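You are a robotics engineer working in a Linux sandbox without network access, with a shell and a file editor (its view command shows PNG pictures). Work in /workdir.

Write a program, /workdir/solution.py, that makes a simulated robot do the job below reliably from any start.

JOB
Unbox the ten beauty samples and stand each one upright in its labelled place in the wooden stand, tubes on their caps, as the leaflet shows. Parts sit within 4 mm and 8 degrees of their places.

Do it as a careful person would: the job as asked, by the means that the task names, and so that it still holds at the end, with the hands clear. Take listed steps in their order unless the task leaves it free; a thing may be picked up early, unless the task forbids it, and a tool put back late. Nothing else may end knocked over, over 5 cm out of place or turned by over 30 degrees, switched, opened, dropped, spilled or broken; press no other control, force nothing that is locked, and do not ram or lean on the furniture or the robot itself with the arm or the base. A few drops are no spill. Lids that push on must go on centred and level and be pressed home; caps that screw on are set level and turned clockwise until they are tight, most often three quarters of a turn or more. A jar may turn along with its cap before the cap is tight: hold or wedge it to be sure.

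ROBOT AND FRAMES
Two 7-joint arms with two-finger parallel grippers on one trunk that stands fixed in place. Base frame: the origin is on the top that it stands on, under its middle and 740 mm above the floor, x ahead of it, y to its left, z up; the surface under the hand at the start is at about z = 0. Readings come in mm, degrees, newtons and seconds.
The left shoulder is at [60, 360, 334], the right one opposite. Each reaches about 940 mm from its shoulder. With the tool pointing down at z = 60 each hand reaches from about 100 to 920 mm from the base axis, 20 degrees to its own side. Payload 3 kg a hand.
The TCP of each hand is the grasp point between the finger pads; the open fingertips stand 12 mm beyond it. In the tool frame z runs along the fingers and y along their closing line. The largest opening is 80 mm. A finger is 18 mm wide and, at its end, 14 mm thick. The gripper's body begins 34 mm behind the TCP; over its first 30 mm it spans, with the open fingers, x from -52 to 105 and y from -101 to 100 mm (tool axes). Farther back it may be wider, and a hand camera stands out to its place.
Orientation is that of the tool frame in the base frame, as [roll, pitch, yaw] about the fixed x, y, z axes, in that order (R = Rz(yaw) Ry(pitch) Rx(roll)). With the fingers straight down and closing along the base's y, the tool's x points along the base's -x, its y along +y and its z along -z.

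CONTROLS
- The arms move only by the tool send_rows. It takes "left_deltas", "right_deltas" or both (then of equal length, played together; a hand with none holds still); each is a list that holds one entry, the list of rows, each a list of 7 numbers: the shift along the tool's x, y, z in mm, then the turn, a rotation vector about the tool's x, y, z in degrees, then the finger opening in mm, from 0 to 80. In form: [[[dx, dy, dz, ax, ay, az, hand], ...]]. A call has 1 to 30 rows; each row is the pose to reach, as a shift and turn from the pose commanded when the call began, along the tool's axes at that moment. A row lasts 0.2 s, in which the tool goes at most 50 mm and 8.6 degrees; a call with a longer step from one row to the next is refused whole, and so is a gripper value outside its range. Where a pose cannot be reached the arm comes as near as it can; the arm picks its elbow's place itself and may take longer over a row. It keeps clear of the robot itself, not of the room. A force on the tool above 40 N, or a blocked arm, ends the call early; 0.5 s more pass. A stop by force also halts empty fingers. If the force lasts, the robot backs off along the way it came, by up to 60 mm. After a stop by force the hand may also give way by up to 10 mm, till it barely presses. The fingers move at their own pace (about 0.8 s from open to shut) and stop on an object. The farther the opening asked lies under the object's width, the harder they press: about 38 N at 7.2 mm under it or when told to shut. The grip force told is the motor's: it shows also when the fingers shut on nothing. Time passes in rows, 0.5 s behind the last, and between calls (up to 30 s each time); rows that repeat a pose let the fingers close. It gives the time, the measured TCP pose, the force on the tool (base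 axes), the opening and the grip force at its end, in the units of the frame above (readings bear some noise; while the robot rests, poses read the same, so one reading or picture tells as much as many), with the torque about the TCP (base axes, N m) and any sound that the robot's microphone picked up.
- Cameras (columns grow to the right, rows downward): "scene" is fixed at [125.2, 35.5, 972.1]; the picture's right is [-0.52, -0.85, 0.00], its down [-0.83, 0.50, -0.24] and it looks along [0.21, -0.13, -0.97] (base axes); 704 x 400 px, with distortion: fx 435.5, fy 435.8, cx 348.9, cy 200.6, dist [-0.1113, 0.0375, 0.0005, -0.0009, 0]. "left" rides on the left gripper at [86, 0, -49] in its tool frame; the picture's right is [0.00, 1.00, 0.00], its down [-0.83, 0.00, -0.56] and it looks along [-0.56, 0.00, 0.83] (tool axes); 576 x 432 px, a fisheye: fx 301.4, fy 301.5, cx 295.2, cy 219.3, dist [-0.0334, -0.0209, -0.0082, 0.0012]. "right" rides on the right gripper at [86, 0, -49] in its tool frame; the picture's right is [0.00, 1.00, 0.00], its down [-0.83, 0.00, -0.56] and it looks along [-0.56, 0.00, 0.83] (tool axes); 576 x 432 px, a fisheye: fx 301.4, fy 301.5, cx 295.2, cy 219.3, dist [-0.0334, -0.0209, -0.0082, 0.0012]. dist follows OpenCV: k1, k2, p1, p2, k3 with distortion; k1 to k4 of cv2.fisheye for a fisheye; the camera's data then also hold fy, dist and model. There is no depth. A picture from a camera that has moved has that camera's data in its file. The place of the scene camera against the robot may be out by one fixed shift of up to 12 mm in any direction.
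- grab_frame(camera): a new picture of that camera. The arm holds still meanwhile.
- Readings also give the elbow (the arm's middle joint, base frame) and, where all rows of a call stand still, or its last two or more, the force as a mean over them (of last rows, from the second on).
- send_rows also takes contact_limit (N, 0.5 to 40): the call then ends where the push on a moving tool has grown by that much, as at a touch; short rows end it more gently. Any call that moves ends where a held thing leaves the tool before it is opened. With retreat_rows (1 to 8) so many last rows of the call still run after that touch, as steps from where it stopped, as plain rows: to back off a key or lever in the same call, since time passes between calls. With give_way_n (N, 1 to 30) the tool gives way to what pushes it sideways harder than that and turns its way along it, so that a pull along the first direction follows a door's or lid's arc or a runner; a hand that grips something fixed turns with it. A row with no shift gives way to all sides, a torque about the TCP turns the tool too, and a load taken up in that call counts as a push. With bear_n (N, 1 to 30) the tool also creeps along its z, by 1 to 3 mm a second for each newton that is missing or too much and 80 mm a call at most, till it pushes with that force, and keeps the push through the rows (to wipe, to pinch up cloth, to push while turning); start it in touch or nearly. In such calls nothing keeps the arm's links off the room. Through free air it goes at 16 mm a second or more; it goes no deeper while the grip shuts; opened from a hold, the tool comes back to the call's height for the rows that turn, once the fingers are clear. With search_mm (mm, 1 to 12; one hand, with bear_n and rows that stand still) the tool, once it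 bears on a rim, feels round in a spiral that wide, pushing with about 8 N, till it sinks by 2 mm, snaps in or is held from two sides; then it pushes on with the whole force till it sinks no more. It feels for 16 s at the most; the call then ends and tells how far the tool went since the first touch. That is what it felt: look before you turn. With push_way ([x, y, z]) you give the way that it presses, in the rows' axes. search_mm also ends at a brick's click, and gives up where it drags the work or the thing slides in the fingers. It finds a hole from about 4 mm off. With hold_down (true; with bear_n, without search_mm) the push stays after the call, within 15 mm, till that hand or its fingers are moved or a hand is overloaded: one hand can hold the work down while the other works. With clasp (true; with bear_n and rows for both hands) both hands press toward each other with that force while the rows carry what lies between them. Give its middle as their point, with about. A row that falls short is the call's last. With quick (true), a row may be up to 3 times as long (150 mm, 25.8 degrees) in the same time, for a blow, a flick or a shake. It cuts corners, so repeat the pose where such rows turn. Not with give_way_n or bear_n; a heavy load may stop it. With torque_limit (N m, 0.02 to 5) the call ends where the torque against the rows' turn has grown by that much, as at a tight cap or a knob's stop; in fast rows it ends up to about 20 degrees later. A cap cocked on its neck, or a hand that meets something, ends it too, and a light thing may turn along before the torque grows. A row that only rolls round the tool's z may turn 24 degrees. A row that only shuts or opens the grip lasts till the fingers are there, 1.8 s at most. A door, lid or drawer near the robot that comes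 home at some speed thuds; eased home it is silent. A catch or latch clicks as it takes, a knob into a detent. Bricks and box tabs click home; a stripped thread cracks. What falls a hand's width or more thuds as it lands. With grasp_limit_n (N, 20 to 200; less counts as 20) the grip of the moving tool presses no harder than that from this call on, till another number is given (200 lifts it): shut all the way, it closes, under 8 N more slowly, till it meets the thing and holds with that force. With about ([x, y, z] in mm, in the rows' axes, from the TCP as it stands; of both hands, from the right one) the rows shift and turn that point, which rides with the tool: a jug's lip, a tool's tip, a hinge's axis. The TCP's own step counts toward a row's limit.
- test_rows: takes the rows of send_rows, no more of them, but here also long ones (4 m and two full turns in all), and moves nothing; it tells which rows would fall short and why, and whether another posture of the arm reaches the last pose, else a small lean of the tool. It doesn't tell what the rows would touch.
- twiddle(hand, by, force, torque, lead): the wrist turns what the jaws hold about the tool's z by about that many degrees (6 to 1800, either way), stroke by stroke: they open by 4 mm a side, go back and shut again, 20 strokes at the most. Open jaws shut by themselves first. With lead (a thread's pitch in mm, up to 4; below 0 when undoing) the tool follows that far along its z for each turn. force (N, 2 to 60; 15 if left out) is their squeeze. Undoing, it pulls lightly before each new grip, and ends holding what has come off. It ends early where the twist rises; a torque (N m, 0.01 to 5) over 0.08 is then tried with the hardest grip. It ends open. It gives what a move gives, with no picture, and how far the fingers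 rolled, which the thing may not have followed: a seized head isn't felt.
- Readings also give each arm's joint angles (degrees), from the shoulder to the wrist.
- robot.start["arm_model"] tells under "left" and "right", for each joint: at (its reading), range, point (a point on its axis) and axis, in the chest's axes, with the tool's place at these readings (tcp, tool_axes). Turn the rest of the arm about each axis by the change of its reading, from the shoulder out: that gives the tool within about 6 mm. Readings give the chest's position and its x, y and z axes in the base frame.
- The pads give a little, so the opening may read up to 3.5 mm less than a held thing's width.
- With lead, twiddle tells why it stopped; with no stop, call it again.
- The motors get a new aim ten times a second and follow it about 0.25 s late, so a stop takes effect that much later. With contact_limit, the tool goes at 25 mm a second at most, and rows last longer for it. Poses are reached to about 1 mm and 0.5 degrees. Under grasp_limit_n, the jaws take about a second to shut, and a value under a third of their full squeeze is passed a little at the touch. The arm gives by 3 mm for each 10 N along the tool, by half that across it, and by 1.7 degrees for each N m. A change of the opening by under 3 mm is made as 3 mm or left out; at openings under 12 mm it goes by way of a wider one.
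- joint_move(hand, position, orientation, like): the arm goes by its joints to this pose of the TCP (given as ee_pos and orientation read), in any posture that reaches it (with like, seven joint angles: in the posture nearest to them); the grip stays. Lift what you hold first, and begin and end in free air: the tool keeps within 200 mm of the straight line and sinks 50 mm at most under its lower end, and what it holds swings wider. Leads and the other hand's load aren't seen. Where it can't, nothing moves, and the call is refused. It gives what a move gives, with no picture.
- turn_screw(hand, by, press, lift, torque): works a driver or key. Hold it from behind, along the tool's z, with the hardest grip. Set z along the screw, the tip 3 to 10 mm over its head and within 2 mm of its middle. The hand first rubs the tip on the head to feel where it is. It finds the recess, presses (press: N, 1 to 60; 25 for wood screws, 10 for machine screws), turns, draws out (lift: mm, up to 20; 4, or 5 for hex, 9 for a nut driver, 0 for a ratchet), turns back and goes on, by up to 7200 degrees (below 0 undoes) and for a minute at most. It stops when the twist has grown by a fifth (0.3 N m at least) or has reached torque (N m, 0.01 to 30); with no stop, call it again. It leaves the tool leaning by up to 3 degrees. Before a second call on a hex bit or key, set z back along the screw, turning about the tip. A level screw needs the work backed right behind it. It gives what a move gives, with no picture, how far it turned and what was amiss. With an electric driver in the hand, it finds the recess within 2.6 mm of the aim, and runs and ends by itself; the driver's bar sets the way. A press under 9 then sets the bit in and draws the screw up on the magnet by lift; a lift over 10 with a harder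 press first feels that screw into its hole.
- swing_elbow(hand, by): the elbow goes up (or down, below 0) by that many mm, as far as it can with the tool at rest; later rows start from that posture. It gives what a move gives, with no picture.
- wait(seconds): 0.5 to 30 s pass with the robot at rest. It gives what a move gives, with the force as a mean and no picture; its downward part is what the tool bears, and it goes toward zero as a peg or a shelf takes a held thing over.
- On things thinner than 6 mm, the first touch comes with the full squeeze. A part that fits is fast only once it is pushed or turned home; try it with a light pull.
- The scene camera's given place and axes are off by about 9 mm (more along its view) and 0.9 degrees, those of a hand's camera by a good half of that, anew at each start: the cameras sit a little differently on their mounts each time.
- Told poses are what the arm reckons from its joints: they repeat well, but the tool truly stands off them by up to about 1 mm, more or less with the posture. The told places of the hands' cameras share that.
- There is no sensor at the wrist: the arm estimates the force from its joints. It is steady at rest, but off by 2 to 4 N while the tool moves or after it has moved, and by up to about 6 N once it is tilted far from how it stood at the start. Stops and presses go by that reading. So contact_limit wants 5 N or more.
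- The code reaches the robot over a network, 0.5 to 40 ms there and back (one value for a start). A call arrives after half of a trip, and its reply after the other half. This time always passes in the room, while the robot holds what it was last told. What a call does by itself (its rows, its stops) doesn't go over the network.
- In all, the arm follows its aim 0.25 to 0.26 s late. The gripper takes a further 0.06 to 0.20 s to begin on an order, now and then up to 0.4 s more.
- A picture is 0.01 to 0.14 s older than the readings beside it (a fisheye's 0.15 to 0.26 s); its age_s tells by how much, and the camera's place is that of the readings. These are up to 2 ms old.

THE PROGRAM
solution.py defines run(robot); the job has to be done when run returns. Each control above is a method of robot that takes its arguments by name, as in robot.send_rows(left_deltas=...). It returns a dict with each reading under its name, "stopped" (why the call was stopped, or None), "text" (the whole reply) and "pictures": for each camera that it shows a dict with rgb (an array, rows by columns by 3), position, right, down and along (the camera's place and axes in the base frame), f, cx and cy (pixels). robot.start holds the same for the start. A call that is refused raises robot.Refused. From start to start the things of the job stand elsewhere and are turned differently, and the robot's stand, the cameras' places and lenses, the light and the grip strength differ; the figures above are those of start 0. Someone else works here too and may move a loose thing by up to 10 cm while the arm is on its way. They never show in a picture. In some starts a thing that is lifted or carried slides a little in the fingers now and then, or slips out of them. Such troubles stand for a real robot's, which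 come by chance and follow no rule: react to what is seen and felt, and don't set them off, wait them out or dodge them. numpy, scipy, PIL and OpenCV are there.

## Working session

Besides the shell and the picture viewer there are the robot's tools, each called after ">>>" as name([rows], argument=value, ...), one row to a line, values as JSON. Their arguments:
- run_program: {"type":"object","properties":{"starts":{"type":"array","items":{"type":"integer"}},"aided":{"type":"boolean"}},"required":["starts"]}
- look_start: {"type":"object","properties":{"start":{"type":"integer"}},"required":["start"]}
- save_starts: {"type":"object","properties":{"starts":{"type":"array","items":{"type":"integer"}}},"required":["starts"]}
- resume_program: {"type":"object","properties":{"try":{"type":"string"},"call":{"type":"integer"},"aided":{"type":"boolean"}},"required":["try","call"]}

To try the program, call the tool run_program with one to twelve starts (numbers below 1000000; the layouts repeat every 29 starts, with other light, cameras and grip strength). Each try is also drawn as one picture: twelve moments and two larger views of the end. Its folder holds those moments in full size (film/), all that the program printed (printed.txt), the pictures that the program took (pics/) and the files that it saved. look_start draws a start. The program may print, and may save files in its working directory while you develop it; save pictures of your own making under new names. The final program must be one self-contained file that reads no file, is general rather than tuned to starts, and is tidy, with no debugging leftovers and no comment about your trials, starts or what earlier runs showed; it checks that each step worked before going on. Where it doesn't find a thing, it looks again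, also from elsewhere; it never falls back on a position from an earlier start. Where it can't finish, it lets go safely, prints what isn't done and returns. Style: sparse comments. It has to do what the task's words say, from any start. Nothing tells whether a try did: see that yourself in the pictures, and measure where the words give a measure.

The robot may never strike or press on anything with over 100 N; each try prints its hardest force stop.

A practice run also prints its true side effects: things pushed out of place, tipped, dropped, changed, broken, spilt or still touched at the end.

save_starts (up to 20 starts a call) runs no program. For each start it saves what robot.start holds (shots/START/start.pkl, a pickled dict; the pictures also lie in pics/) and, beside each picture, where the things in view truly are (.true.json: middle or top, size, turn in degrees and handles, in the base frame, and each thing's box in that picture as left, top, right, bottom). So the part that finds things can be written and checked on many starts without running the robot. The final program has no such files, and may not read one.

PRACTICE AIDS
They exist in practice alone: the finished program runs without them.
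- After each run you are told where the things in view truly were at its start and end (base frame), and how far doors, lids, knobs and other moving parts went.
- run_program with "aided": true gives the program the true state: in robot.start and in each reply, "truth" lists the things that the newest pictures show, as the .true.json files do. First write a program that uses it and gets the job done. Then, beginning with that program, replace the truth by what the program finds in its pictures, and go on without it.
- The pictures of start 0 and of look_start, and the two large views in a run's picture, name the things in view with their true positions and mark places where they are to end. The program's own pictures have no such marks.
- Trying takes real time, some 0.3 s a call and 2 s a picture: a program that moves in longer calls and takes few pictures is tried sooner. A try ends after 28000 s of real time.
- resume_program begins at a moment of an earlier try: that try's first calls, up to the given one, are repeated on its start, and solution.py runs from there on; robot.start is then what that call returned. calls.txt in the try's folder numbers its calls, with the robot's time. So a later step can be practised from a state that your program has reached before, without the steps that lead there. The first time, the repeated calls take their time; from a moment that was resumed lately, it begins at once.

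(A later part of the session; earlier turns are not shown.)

```bash
cd /workdir; wc -l src/*.py; cat src/e_plan.py
```

```text
   204 src/a_geometry.py
   143 src/b_things.py
   210 src/c_arm.py
   275 src/d_vision.py
   458 src/e_plan.py
    66 src/f_moves.py
   434 src/g_watch.py
   219 src/h_job.py
  2009 total


# ---------------------------------------------------------------- planning

# way: the turn of the hand about the sample's axis; pitch: its lean about the fingers' closing line.
Grasp = namedtuple('Grasp', 'way pitch height back aside', defaults=(0, 0))
Reach = namedtuple('Reach', 'arm grasp top other_posture')
Put = namedtuple('Put', 'reach at drop')
Drag = namedtuple('Drag', 'reach tool shift')
Meeting = namedtuple('Meeting', 'giver_posture taker_posture grasp')
SAFE_HEIGHT = TOPMOST + 30
TAKE_PLAY, RELEASE_PLAY = 4.5, 2.0
STANDOFF, LEAD_IN = 70, 40
REGRASP_COST = 22
BETWEEN_ARMS = (380, 0, 0)
WANTED_GAPS = (22, 22, 42, TOPMOST + 10)


def hold_of(grasp):
    """The tool's pose in the sample's frame."""
    return pose(grasp.height * UP, rot(Z, grasp.way) @ rot(Y, grasp.pitch) @ DOWN) @ pose((grasp.aside, 0, -grasp.back))


def grasp_of(hold):
    way = np.degrees(np.arctan2(-hold[X, Y], hold[Y, Y]))
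    lean = rot(Z, -way) @ hold[:3, :3] @ DOWN
    aside, _, ahead = (hold[:3, 3] * (1, 1, 0)) @ hold[:3, :3]
    return Grasp(way, np.degrees(np.arctan2(lean[X, Z], lean[Z, Z])), hold[Z, 3], -ahead, aside)


def turned(grasp, turn):
    return grasp._replace(way=(grasp.way + turn) % 360)


def sector(arm, grasp):
    return arm, round(grasp.way / 45) % 8, abs(grasp.pitch) > 50


def backed(tool, distance):
    return tool @ pose(-distance * UP)


def withdrawn(tool, distance):
    """The pose moved upward within the plane between the fingers."""
    return pose(distance * unit(UP - tool[:3, Y] * tool[Z, Y])) @ tool


def width_at_pads(sample, hold):
    points = carry(inverse(hold), sample.skin)
    between = (abs(points[:, X]) < 10) & (points[:, Z] > -9) & (points[:, Z] < FINGERTIP + 1)
    return np.ptp(points[between, Y]) if between.any() else 0.0


def by_edges(sample, hold):
    """Whether it is a sachet held across its width, which gives in the grip."""
    return sample.thin and abs(hold[Y, Y]) > 0.7


def fits_fingers(sample, hold, opening):
    width = width_at_pads(sample, hold)
    return opening > 0.4 and width > 0 and -4.5 < width - opening - PAD_GIVE < 4.5 + 10 * by_edges(sample, hold)


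@cache
def opening_for(sample, grasp, play):
    """The opening that lets the fingers slide on and off."""
    along = sample.skin[:, Z] - grasp.height
    passed = ((along > -15) | (abs(grasp.pitch) > 130)) & ((along < 15) | (abs(grasp.pitch) < 50))
    width = 2 * abs(sample.skin[passed] @ hold_of(grasp)[:3, Y]).max()
    return float(np.clip(width + 2 * play, 14, 80))


@cache
def palm_clears(sample, grasp):
    palm = carry(hold_of(grasp), grid((-21, 0, 21), (-20, 0, 20), [-34]))
    return min(clearance(palm, 0, placed(pose(), sample.hulls)),
               clearance(sample.corners, 0, placed(hold_of(grasp), PALM[:3]))) > 3


def crowding(gap):
    return np.inf if gap < 1 else max(0.0, 8 - gap) ** 2 / 3 + 10 / gap ** 2


def by_cost(options, *stages):
    """Yields (cost, option), cheapest first; the stages' costs are worked out only as needed."""
    heap = [(cost, 0, index, option) for index, (cost, option) in enumerate(options)]
    heapq.heapify(heap)
    while heap:
        cost, stage, index, option = heapq.heappop(heap)
        if stage == len(stages):
            yield cost, option
        elif (extra := stages[stage](*option)) < np.inf:
            heapq.heappush(heap, (cost + extra, stage + 1, index, option))


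class Planner:
    """Knows what stands where, and finds grasps and ways that touch nothing."""

    def __init__(self, robot):
        self.robot = robot
        self.arms = [Arm(robot, name) for name in ('right', 'left')]
        self.samples = make_samples()
        self.stand = Thing('stand', STAND, marks=[rim(sample.hole) for sample in self.samples])
        self.box, self.leaflet, self.wall = Thing('box', BOX, 180), Thing('leaflet', LEAFLET), Thing('wall', WALL)
        self.unexplored, self.free_spots = [], []
        self.room = ROOM + placed(pose(robot.start['pictures']['scene']['position']), [block(*[(-50, 50)] * 3)])
        self.room += [(pose(arm.shoulder * (1, 1, 0) - (10, 0, 0)), ARM_BASE) for arm in self.arms]
        self.random = np.random.default_rng(0)
        self.parked = {arm: self.parking(arm) for arm in self.arms}

    def other(self, arm):
        return self.arms[arm is self.arms[0]]

    def holding(self, sample):
        return next((arm for arm in self.arms if arm.held is sample), None)

    def supports(self):
        return self.room + self.unexplored + self.stand.solids() + self.box.solids()

    def neighbours(self, but=None):
        skipped = [but] + [arm.held for arm in self.arms]
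        return [solid for thing in [self.leaflet, self.wall] + self.samples if thing not in skipped for solid in thing.solids()]

    def obstacles(self, but=None):
        return self.supports() + self.neighbours(but)

    def parking(self, arm):
        """Postures in which the arm keeps out of the other's way."""
        postures = [np.array([-bearing, *rest], float)
                    for rest in ((-20, 0, 135, 0, 65, -45), (-46, 0, 120, 0, 68, -45)) for bearing in (55, 30, 0)]
        gaps = [min(clearance(*arm.balls(joints, 80), self.room), clearance(arm.links(joints)[8:], LINK_RADII[8:], self.room))
                for joints in postures]
        return [joints for joints, gap in zip(postures, gaps) if gap > max(gaps) - 10]

    def gap_between(self, arm, joints, other_joints, load=None, hands=True):
        other = self.other(arm)
        links, other_links = arm.links(joints), other.links(other_joints)
        gap = (gaps_to_links(links, other_links) - LINK_RADII).min()
        if gap > 300:
            return gap
        points, radii = arm.balls(joints, arm.asked, load)
        other_hand = hand_solids(other.tool_at(other_joints), other.asked)
        gap = min(gap, gaps_to_links(points[::3], other_links).min(), clearance(links, LINK_RADII, other_hand, 80))
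        if hands and other.held:
            other_hand += placed(other.tool_at(other_joints) @ inverse(other.hold), other.held.hulls)
        return min(gap, clearance(points[::2], radii[::2], other_hand, 80)) if hands else gap

    def gap_of_links(self, arm, joints, obstacles, load=None):
        links = arm.links(joints)
        return min(clearance(links[8:], LINK_RADII[8:], obstacles),
                   (gaps_to_links(links[-4:], links[:11]) - LINK_RADII[-4:]).min(),
                   gaps_to_links(arm.balls(joints, 80, load)[0][::3], links[:12]).min())

    def gaps_all_round(self, arm, joints, obstacles):
        """The room left round the hand, round the links, toward the other arm and above the table."""
        points, radii = arm.balls(joints, arm.asked, arm.load())
        return np.array([clearance(points[::2], radii[::2], obstacles), self.gap_of_links(arm, joints, obstacles, arm.load()),
                         self.gap_between(arm, joints, self.other(arm).joints, arm.load()), points[:, Z].min()])

    def route(self, arm, goal, direct=True):
        """Postures that lead to the goal by straight, free lines in joint space."""
        start, obstacles = arm.joints, self.obstacles()
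        at_start, at_goal = (self.gaps_all_round(arm, end, obstacles) for end in (start, goal))
        needed = np.min([WANTED_GAPS, at_start - 3, at_goal - 3], 0)
        if at_goal.min() < 2:
            raise Setback(f'no room for the {arm.name} arm')

        def free(first, second):
            count = int(abs(second - first)[:6].max() / 4 + abs(second - first)[6] / 12) + 3
            return all((self.gaps_all_round(arm, joints, obstacles) >= needed).all()
                       for joints in self.random.permutation(np.linspace(first, second, count)[1:]))

        if direct and free(start, goal):
            return [goal]
        trees = [[start]], [[goal]]
        for count in range(600):
            grown, facing = trees[count % 2], trees[1 - count % 2]
            via = start + self.random.uniform() * (goal - start) + self.random.normal(0, min(8 + count / 4, 45), 7)
            branch = min(grown, key=lambda path: size(path[-1] - via))
            via = branch[-1] + (via - branch[-1]) * min(1, self.random.uniform(30, 120) / size(via - branch[-1]))
            if arm.margin(via).min() > 8 and abs(via[4]) < 130 and free(branch[-1], via):
                grown.append(branch + [via])
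                link = min(facing, key=lambda path: size(path[-1] - via))
                if free(via, link[-1]):
                    path = (branch + [via] + link[::-1])[::-1 if count % 2 else 1]
                    for index in range(len(path) - 2, 0, -1):
                        if len(path) > 3 and free(path[index - 1], path[index + 1]):
                            del path[index]
                    return path[1:]
        raise Setback(f'no free way for the {arm.name} arm')

    def column(self, arm, tool, lowest, obstacles):
        """(cost, top posture, other arm's posture) for the way straight up from a pose, till all is cleared."""
        for extra, rise in ((0, max(SAFE_HEIGHT - lowest, STANDOFF + 10)), (4, STANDOFF + 25)):
            if found := arm.follow([raised(tool, share * rise) for share in (0, 0.33, 0.66, 1)]):
                break
        else:
            return np.inf, None, None
        strain, postures = found
        best = -np.inf, None
        for aside in self.parked[self.other(arm)]:
            gap = min(self.gap_between(arm, joints, aside) for joints in postures[::3])
            if gap > best[0] + 8:
                best = gap, aside
            if gap >= 60:
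                break
        gap = min(best[0], *(self.gap_of_links(arm, joints, obstacles) for joints in postures[::3]))
        return extra + strain + crowding(gap / 3.5) + max(0, 50 - best[0]) / 5, postures[-1], best[1]

    def reaches(self, sample, at, play):
        """Cost functions for holding the sample at a pose: room for the hand, and the arm's posture."""
        supports, neighbours = self.supports(), self.neighbours(sample)
        lowest = carry(at, sample.corners)[:, Z].min()

        @cache
        def room(grasp, drop=0):
            tool, gaps = raised(at @ hold_of(grasp), drop), []
            for each in [tool] + [withdrawn(tool, LEAD_IN)] * int(abs(tool[Z, Y]) > 0.1):
                balls = hand_balls(each, opening_for(sample, grasp, play))
                gaps += [clearance(*balls, neighbours, 8), 3 * (clearance(*balls, supports, 4) - 0.7)]
            return crowding(min(gaps))

        @cache
        def posture(arm, grasp):
            tool = at @ hold_of(grasp)
            cost, top, aside = self.column(arm, tool, lowest, supports + neighbours)
            blind = hidden(carry(raised(tool, 35), [CAMERA_PLACE])[0], raised(at, 30)[None, :3, 3], neighbours).any()
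            return cost + 4 * blind + 10 * sample.failures[sector(arm, grasp)], top, aside

        return room, posture

    def turns(self, sample):
        """(cost, turn): a sample may stand turned where its shape allows, though label to the front is best."""
        return [(12.0 * (turn != 0), turn) for turn in range(0, 360, max(sample.symmetry, 30))]

    def placings(self, sample, options):
        """Of options (cost, arm, grasp), yields (cost, put) for those that can stand the sample in its place."""
        seat = self.stand.pose @ sample.seat
        room, posture = self.reaches(sample, seat, RELEASE_PLAY)
        options = [(cost + drop / 4, (arm, grasp, drop)) for cost, arm, grasp in options
                   for drop in ((0,) if sample.thin else (0, 4, 8, 11))]
        seen = set()
        for cost, (arm, grasp, drop) in by_cost(options, lambda arm, grasp, drop: room(grasp, drop),
                                                lambda arm, grasp, drop: posture(arm, grasp)[0]):
            if (arm, grasp) not in seen:
                seen.add((arm, grasp))
                yield cost, Put(Reach(arm, grasp, *posture(arm, grasp)[1:]), seat, drop)

    def top_grasps(self, sample, arms):
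        pitches = (0, -10, 10) if sample.thin else range(-72, 73, 12)
        return [(min(abs(pitch) / 8, 6) + (height - sample.heights[0]) / 4, arm, Grasp(way, pitch, height))
                for arm in arms for way in sample.ways for height in sample.heights for pitch in pitches
                if (abs(pitch) < 40 or way % 30 == 0) and palm_clears(sample, Grasp(way, pitch, height))]

    def takings(self, sample, options):
        """Of options (cost, arm, grasp), yields (cost, reach) for those that can take the sample where it is."""
        room, posture = self.reaches(sample, sample.pose, TAKE_PLAY)
        options = [(cost, (arm, grasp)) for cost, arm, grasp in options]
        seen = set()
        for cost, (arm, grasp) in by_cost(options, lambda arm, grasp: room(grasp), lambda arm, grasp: posture(arm, grasp)[0]):
            if (arm, grasp[:3]) not in seen:
                seen.add((arm, grasp[:3]))
                yield cost, Reach(arm, grasp, *posture(arm, grasp)[1:])

    def plan_direct(self, sample):
        """The reach for a standing sample with which the same hand can put it in its place."""
        best, choice = np.inf, None
        for count, (cost, put) in enumerate(self.placings(sample, self.top_grasps(sample, self.arms))):
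            if cost + 1 > best or (count > 40 and choice):
                break
            options = [(extra, put.reach.arm, turned(put.reach.grasp, -turn)) for extra, turn in self.turns(sample)]
            extra, take = next(self.takings(sample, options), (np.inf, None))
            if cost + extra < best:
                best, choice = cost + extra, take
        return choice

    def lying_grasps(self, sample):
        """Grasps from above for a sample that is not upright; best are those that leave its top end to the other hand."""
        heights = [(abs(height - sample.foot_hold) / 4, height) for height in (11, 15, 26, 34)
                   if height < np.clip(0.4 * sample.length, 12, sample.hulls[0].corners[:, Z].max())]
        heights += [(REGRASP_COST + abs(height - sample.length / 2) / 5, height)
                    for height in np.arange(sample.length - 12, heights[-1][1] + 4, -8)]
        options = []
        for way, pitch in itertools.product(range(0, 360, 10 if sample.symmetry == 10 else 90), range(-180, 180, 10)):
            lean = 180 - tilt_of(sample.pose @ hold_of(Grasp(way, pitch, 0)))
            cost = lean / 10 + min(abs(abs(pitch) - 90), 180 - abs(pitch)) / 8 + 6 * (pitch > 0)
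            grasps = [(cost + extra + 40 / (FINGERTIP - back), Grasp(way, pitch, height, back))
                      for extra, height in heights for back in (0, 3, 5, 6, 7, 8, 9, 10, 11) if lean < 45]
            options += [(cost, arm, grasp) for cost, grasp in grasps if palm_clears(sample, grasp) for arm in self.arms]
        return options

    def meeting(self, sample, giver, given, taken):
        """(cost, meeting) for passing the sample from one hand to the other in the air."""
        taker, obstacles = self.other(giver), self.obstacles(sample)
        holds = {giver: hold_of(given), taker: hold_of(taken)}
        options = []
        for x, y, slope, bearing, roll in grid((340, 420, 500), (-70, 0, 70), range(0, 81, 20), range(-50, 51, 25), (-35, 0, 35)):
            turn = rot(Z, taker.side * 90 + bearing) @ rot(Y, 90 - slope) @ rot(Z, roll - given.way)
            at = pose((x, y, 300), turn)
            cost = sum(((180 - tilt_of(at @ hold)) / 70) ** 2 for hold in holds.values())
            options.append((cost + abs(x - 420) / 160 + abs(y) / 140 + abs(bearing) / 100 + abs(roll) / 100, (at, {})))

        def posture_of(arm):
            def stage(at, postures):
                tool = at @ holds[arm]
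                found = arm.follow([tool, backed(tool, STANDOFF)])
                postures[arm] = found and found[1]
                return found[0] if found else np.inf
            return stage

        def room(at, postures):
            gaps = [self.gap_between(giver, postures[giver][0], postures[taker][0], hands=False)]
            for arm in (giver, taker):
                for joints in postures[arm]:
                    gaps += [clearance(*arm.balls(joints, 80), obstacles), self.gap_of_links(arm, joints, obstacles)]
            return crowding(min(gaps) / 5)

        for cost, (at, postures) in by_cost(options, posture_of(giver), posture_of(taker), room):
            return cost, Meeting(postures[giver][0], postures[taker][1], taken)
        return np.inf, None

    def plan_handover(self, sample, givings):
        """(reach, meeting): the best of the givings (cost, reach) after which the other hand can finish."""
        options = []
        for arm in self.arms:
            takes = [(cost, take) for cost, take in givings if take.arm is not arm][:10]
            puts = itertools.islice(self.placings(sample, self.top_grasps(sample, [arm])), 40 * bool(takes))
            for (put_cost, put), (take_cost, take), (extra, turn) in itertools.product(puts, takes, self.turns(sample)):
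                options.append((put_cost + take_cost + extra, (take, turned(put.reach.grasp, -turn))))

        def hands(take, taken):
            giving = hand_solids(hold_of(take.grasp), opening_for(sample, take.grasp, TAKE_PLAY))
            return crowding(clearance(*hand_balls(hold_of(taken), opening_for(sample, taken, TAKE_PLAY)), giving, 12) / 1.5)

        best, choice = np.inf, (None, None)
        for count, (cost, (take, taken)) in enumerate(by_cost(options, hands)):
            if cost + 5 > best or count > (3 if best < np.inf else 15):
                break
            extra, meeting = self.meeting(sample, take.arm, take.grasp, taken)
            if cost + extra < best:
                best, choice = cost + extra, (take, meeting)
        return choice

    def plan_take(self, sample):
        """A reach that leads on to the sample's place, or else any that frees the sample."""
        tilt = tilt_of(sample.pose)
        if tilt < 60 and (reach := self.plan_direct(sample)):
            return reach
        options = self.top_grasps(sample, self.arms) if tilt < 40 else self.lying_grasps(sample)
        takings = list(itertools.islice(self.takings(sample, options), 24))
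        reaches = [reach for _, reach in takings]
        direct = (reach for reach in reaches if self.plan_put(sample, reach.arm, reach.grasp))
        return self.plan_handover(sample, takings)[0] or next(itertools.chain(direct, reaches), None)

    def plan_drag(self, sample):
        """A way to press on a sample that the fingers cannot get round, and to draw it into the open."""
        skin, obstacles = carry(sample.pose, sample.skin), self.obstacles(sample)
        lowest = skin[:, Z].min()
        beside = [(at, hull) for at, hull in obstacles if carry(at, hull.corners)[:, Z].max() > lowest + 6]
        spots = [np.r_[spot[:2], skin[size((skin - spot)[:, :2]) < 12, Z].max()]
                 for spot in carry(sample.pose, np.outer((0.5, 0.25, 0.75), sample.length * UP))]
        options = []
        for bearing, distance in grid(range(0, 360, 15), (35, 60, 100)):
            shift = levelled(self.stand.pose)[:3, :3] @ rot(Z, bearing) @ (distance, 0, 0)
            gaps = [clearance(skin + share * shift, 0, beside, 25) for share in np.linspace(0, 1, 7)]
            cost = 25 - gaps[-1] + distance / 15 + size(spots[0] + shift - BETWEEN_ARMS) / 60
            if min(gaps) > min(gaps[0], 2) - 3:
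                options += [(cost + abs(lean) / 6 + 3 * bool(index), (spots[int(index)], turn, lean, shift, []))
                            for index, turn, lean in grid(range(3), range(0, 360, 30), (0, -15, 15, -30, 30))]

        def pressing(spot, turn, lean):
            return backed(pose(spot, rot(Z, turn) @ rot(Y, lean) @ DOWN), FINGERTIP)

        def room_after(share):
            return lambda spot, turn, lean, shift, _: crowding(
                clearance(*hand_balls(pose(share * shift) @ pressing(spot, turn, lean), 0), obstacles, 8)) / 3

        def posture(spot, turn, lean, shift, found):
            tool = pressing(spot, turn, lean)
            grasp = grasp_of(inverse(sample.pose) @ tool)
            for arm in self.arms:
                cost, *postures = self.column(arm, tool, lowest, obstacles)
                cost += self.column(arm, pose(shift) @ tool, lowest, obstacles)[0] + 10 * sample.failures[sector(arm, grasp)]
                found.append((cost, Drag(Reach(arm, grasp, *postures), tool, shift)))
            found.sort(key=lambda pair: pair[0])
            return found[0][0] / 2

        for _, (*_, found) in by_cost(options, room_after(0), room_after(1), room_after(0.5), posture):
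            return found[0][1]
        raise Setback(f'no way to get at the {sample.name}')

    def plan_put(self, sample, arm, grasp):
        options = [(cost, arm, turned(grasp, turn)) for cost, turn in self.turns(sample)]
        for _, put in self.placings(sample, options):
            return put._replace(at=put.at @ spun(Z, put.reach.grasp.way - grasp.way))

    def plan_meeting(self, arm):
        return self.plan_handover(arm.held, [(0, Reach(arm, grasp_of(arm.hold), None, None))])[1]

    def plan_rest(self, arm):
        """A way to set the held sample down, on the foam if there is room, or else on the table."""
        sample, grasp, neighbours = arm.held, grasp_of(arm.hold), self.neighbours()
        around = neighbours + self.stand.solids() + self.box.solids() + self.room[1:]
        spots = [(clearance(spot[None] + 20 * UP, 0, solids, 120), spot)
                 for places, solids in ((carry(self.box.pose, FOAM_SPOTS), neighbours), (self.free_spots, around)) for spot in places]
        spots = [(size(spot - BETWEEN_ARMS) / 100 - gap / 30, spot) for gap, spot in spots if gap > 65]
        options, restless = [], 3 * sample.failures['rest']
        for rest, (_, turn), drop in itertools.product(sample.rests[int(sample.thin):], self.turns(sample), (0, 7, 14)):
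            rest = pose(sample.middle(rest) * (-1, -1, 0) + drop * UP) @ rest @ spun(Z, turn)
            cost = (180 - tilt_of(rest @ arm.hold)) / 10 + tilt_of(rest) / 30
            options += [(cost + extra + drop / 2 + self.random.uniform(0, restless), (pose(spot, rot(Z, angle)) @ rest, []))
                        for extra, spot in spots for angle in range(0, 360, 45) if cost < 12]

        def reach(at, found):
            if self.reaches(sample, at, TAKE_PLAY)[0](grasp) == np.inf:
                return np.inf
            cost, *postures = self.column(arm, at @ arm.hold, 0, self.obstacles())
            found.append(Reach(arm, grasp, *postures))
            return cost / 10 + max(0, cost - 20)

        for _, (at, found) in by_cost(options, reach):
            return Put(found[0], at, 0)
        raise Setback(f'no place to set the {sample.name} down')

    def lookouts(self, points, distance, bearings, dip, arms, other_stays=False):
        """Yields the best few (arm, its posture, the other's) for seeing the points from one of the (cost, bearing)."""
        obstacles, target = self.obstacles(), np.mean(points, 0)
        options = []
        for arm, (cost, bearing), steeper, farther in itertools.product(arms, bearings, (0, -15, 15), (0, 60, 120)):
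            turn = rot(Z, bearing) @ rot(Y, dip + steeper - CAMERA_DIP) @ DOWN
            sight = rot(Z, bearing) @ rot(Y, dip + steeper) @ (distance + farther, 0, 0)
            cost += abs(steeper) / 10 + farther / 15 + 5 * bool(arm.held)
            options.append((cost, (arm, pose(target - sight - turn @ CAMERA_PLACE, turn), [])))

        def blocked(arm, tool, _):
            blockers = self.neighbours() + self.other(arm).solids() * other_stays
            return 10 * hidden(carry(tool, [CAMERA_PLACE])[0], points, blockers).mean()

        def posture(arm, tool, found):
            best = arm.follow([tool])
            if not best:
                return np.inf
            joints, other = best[1][0], self.other(arm)
            gap = min(clearance(*arm.balls(joints, 80, arm.load()), obstacles), self.gap_of_links(arm, joints, obstacles))
            asides = [other.joints] + self.parked[other] * (not other_stays)
            asides = [aside for aside in asides if self.gap_between(arm, joints, aside) > 50]
            found += [joints] + asides[:1]
            return best[0] if gap > 30 and asides else np.inf

        for _, (arm, _, postures) in itertools.islice(by_cost(options, blocked, posture), 5):
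            yield arm, *postures

    def side_lookouts(self, holder):
        """Lookouts of the other hand across the plane in which the held sample can slide and swing."""
        sample = holder.held
        closing = np.degrees(np.arctan2(holder.tool[Y, Y], holder.tool[X, Y]))
        bearings = [(abs(abs(swerve) - 30) / 10, closing + side + swerve) for side in (0, 180) for swerve in range(-60, 61, 15)]
        return self.lookouts(carry(sample.pose, sample.skin[::20]), 260, bearings, 35, [self.other(holder)], True)
```

```bash
cd /workdir; cat src/h_job.py
```

```text
# ---------------------------------------------------------------- the job

HOVER = 26
NUDGES = [(0, 0), (0, 0), (2, 0), (-2, 0), (0, 2), (0, -2)]


class Job(Watcher):
    @contextmanager
    def trying(self, sample, reach):
        """Brings the arms to a reach, and counts it against that reach if the work there fails."""
        try:
            self.arrange(reach.arm, reach.top, reach.other_posture)
            yield reach.arm
        except Setback:
            sample.failures[sector(reach.arm, reach.grasp)] += 1
            raise

    def close_on(self, arm, sample, grasp):
        """Slides the open fingers over the sample and grips it."""
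        hold, opening = hold_of(grasp), arm.asked
        goal = sample.pose @ hold
        flat = sample.thin and abs(sample.pose[Z, X]) > 0.9 and not self.holding(sample)
        arm.glide(raised(arm.trimmed(goal), -3 * flat), pace=2 if flat else 5, contact_limit=6 if flat else 8)
        if size(arm.tool[:3, 3] - goal[:3, 3]) > 3 + flat:
            raise Setback(f'the fingers met something above the {sample.name}')
        arm.grip(gently=sample.soft and opening > 25)
        if not fits_fingers(sample, hold, arm.opening):
            arm.set_fingers(opening)
            raise Setback(f'the fingers missed the {sample.name}')
        arm.held, arm.hold = sample, hold
        self.just_surveyed = False

    def drag(self, sample):
        sample.failures['stuck'] += 1
        try:
            drag = self.plan_drag(sample)
            with self.trying(sample, drag.reach) as arm:
                self.review(self.snap(arm, 0))
                self.go(arm, raised(drag.tool, 12), pace=8, contact_limit=8)
                arm.glide(raised(drag.tool, -5), pace=2, contact_limit=6)
                arm.rows(arm.line(arm.aim, pose(drag.shift) @ arm.aim, 3), bear_n=8, push_way=arm.downward())
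                arm.aim, sample.pose = arm.tool, pose(0.7 * drag.shift) @ sample.pose
                self.rise(arm)
        finally:
            sample.forget()

    def take(self, sample, reach):
        hold = hold_of(reach.grasp)
        with self.trying(sample, reach) as arm:
            self.review(self.snap(arm, opening_for(sample, reach.grasp, TAKE_PLAY)))
            self.go(arm, raised(withdrawn(sample.pose @ hold, LEAD_IN), STANDOFF - LEAD_IN))
            self.sight(arm, sample)
            try:
                self.go(arm, withdrawn(sample.pose @ hold, LEAD_IN))
                self.close_on(arm, sample, reach.grasp)
            except Setback:
                sample.forget()
                raise
            self.rise(arm)
            self.measure_hold(arm, self.snap(arm))

    def hand_over(self, giver, meeting):
        sample, taker = giver.held, self.other(giver)
        self.arrange(taker, meeting.taker_posture, meeting.giver_posture)
        if self.measure_hold(giver, self.snap(taker, opening_for(sample, meeting.grasp, TAKE_PLAY))) > 8:
            raise Surprise(f'the {sample.name} has slid in the fingers')
        start = taker.aim
        try:
            self.go(taker, backed(sample.pose @ hold_of(meeting.grasp), 45))
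            self.close_on(taker, sample, meeting.grasp)
        except Setback:
            sample.failures[sector(taker, meeting.grasp)] += 1
            taker.glide(start, pace=15)
            self.check_grip(giver)
            raise
        giver.held = None
        giver.set_fingers(opening_for(sample, grasp_of(giver.hold), TAKE_PLAY))
        giver.glide(backed(giver.aim, STANDOFF), pace=15)
        self.check_grip(taker)

    def lower(self, arm, goal):
        """Lowers the held sample slowly till it touches."""
        depth, goal = arm.tool[Z, 3] - goal[Z, 3], arm.trimmed(goal)
        steps = [*np.arange(1.5, min(depth, 10), 1.5), *np.arange(12, depth - 1, 3), depth, depth]
        arm.rows([raised(goal, depth - step) for step in steps], contact_limit=6)
        self.check_grip(arm)

    def insert(self, arm, goal, drop):
        """Tells whether the held sample went into its hole."""
        deep_enough = goal[Z, 3] + max(6.5, drop + 2)
        self.lower(arm, raised(goal, drop - 0.5))
        if arm.tool[Z, 3] > deep_enough and arm.held.tried and not arm.held.thin:
            arm.feel_for_hole()
            self.check_grip(arm)
        return arm.tool[Z, 3] <= deep_enough

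    def release(self, arm, at, play):
        sample, arm.held = arm.held, None
        sample.pose = at
        arm.set_fingers(opening_for(sample, grasp_of(arm.hold), play))
        self.rise(arm)

    def align(self, arm, closely=False):
        view = self.snap(arm)
        self.review(view)
        self.measure_stand(view)
        if self.measure_hold(arm, view, closely) > 7:
            raise Surprise(f'the {arm.held.name} has slid in the fingers')

    def put(self, sample, put):
        seat = inverse(self.stand.pose) @ put.at
        with self.trying(sample, put.reach) as arm:
            self.align(arm)
            for nudge in NUDGES:
                self.go(arm, raised(self.stand.pose @ seat @ arm.hold, HOLE_DEPTH + HOVER))
                self.align(arm, sample.thin or sample.tried)
                goal = self.stand.pose @ seat @ arm.hold
                goal = pose(np.r_[nudge[0] * unit(goal[:2, X]) + nudge[1] * unit(goal[:2, Y]), 0]) @ goal
                self.go(arm, raised(goal, HOLE_DEPTH + 4), pace=5, contact_limit=8)
                if self.insert(arm, goal, put.drop):
                    break
                sample.tried = True
            else:
                sample.failures['put'] += 1
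                raise Setback(f'the {sample.name} did not go in')
            self.release(arm, self.stand.pose @ seat, RELEASE_PLAY)
        view = self.snap(arm)
        self.measure_stand(view)
        self.inspect(sample, [view])

    def set_down(self, arm):
        sample, put = arm.held, self.plan_rest(arm)
        sample.failures['rest'] += 1
        self.arrange(arm, put.reach.top, put.reach.other_posture)
        self.measure_hold(arm, self.snap(arm))
        self.go(arm, raised(put.at @ arm.hold, HOVER))
        self.lower(arm, raised(put.at @ arm.hold, -4))
        self.release(arm, put.at, TAKE_PLAY)
        sample.forget()

    def let_go(self, arm):
        """Where there is no way to a good place: lowers the load till something bears it."""
        sample = arm.held
        arm.glide(raised(arm.aim, -carry(sample.pose, sample.corners)[:, Z].min()), pace=5, contact_limit=6)
        self.release(arm, None, TAKE_PLAY)

    def advance(self, sample):
        """Takes the next step that the state of things calls for."""
        arm = self.holding(sample)
        missing = [each for each in self.samples if each.pose is None and each.failures['find'] < 2]
        if not self.surveyed:
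            self.survey()
        elif missing:
            try:
                self.find(missing[0])
            except Setback:
                missing[0].failures['find'] += 1
                raise
        elif sample.pose is None or sample.failures['stuck'] >= 4:
            return
        elif arm is None and (reach := self.plan_take(sample)):
            self.take(sample, reach)
        elif arm is None:
            self.drag(sample)
        elif not sample.thin and sample.failures.pop('put', 0):
            self.set_down(arm)
        elif put := self.plan_put(sample, arm, grasp_of(arm.hold)):
            self.put(sample, put)
        elif meeting := self.plan_meeting(arm):
            self.hand_over(arm, meeting)
        else:
            sample.failures[sector(arm, grasp_of(arm.hold))] += 1
            self.set_down(arm)

    def attempt(self, step, *arguments):
        try:
            step(*arguments)
        except (Setback, Surprise) as trouble:
            print(trouble)
            for arm in self.arms:
                with suppress(Surprise):
                    self.rise(arm)

    def bring(self, sample):
        sample.failures['stuck'] = 0
        for _ in range(24):
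            if not sample.done:
                self.attempt(self.advance, sample)
        for step in [self.set_down] * 3 + [self.let_go]:
            if arm := self.holding(sample):
                self.attempt(step, arm)

    def check_all(self):
        views = [self.look(self.stand.middle(self.stand.pose), 280, bearing, 55) for bearing in (-40, 0, 40)]
        self.measure_stand(views[1])
        for sample in self.samples:
            if sample.done:
                self.inspect(sample, views)

    def run(self):
        for arm in self.arms:
            arm.glide(raised(arm.aim, max(0, 360 - arm.aim[Z, 3])))
        for _ in range(3):
            for sample in self.samples:
                self.bring(sample)
            if self.surveyed:
                self.attempt(self.check_all)
            if all(sample.done for sample in self.samples):
                break
        right, left = self.arms
        self.attempt(self.arrange, right, self.parked[right][0], self.parked[left][0])
        left_over = [sample.name for sample in self.samples if not sample.done]
        print(f'Not in their places: {", ".join(left_over)}.' if left_over else 'All ten samples stand in their places.')


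def run(robot):
    Job(robot).run()
```

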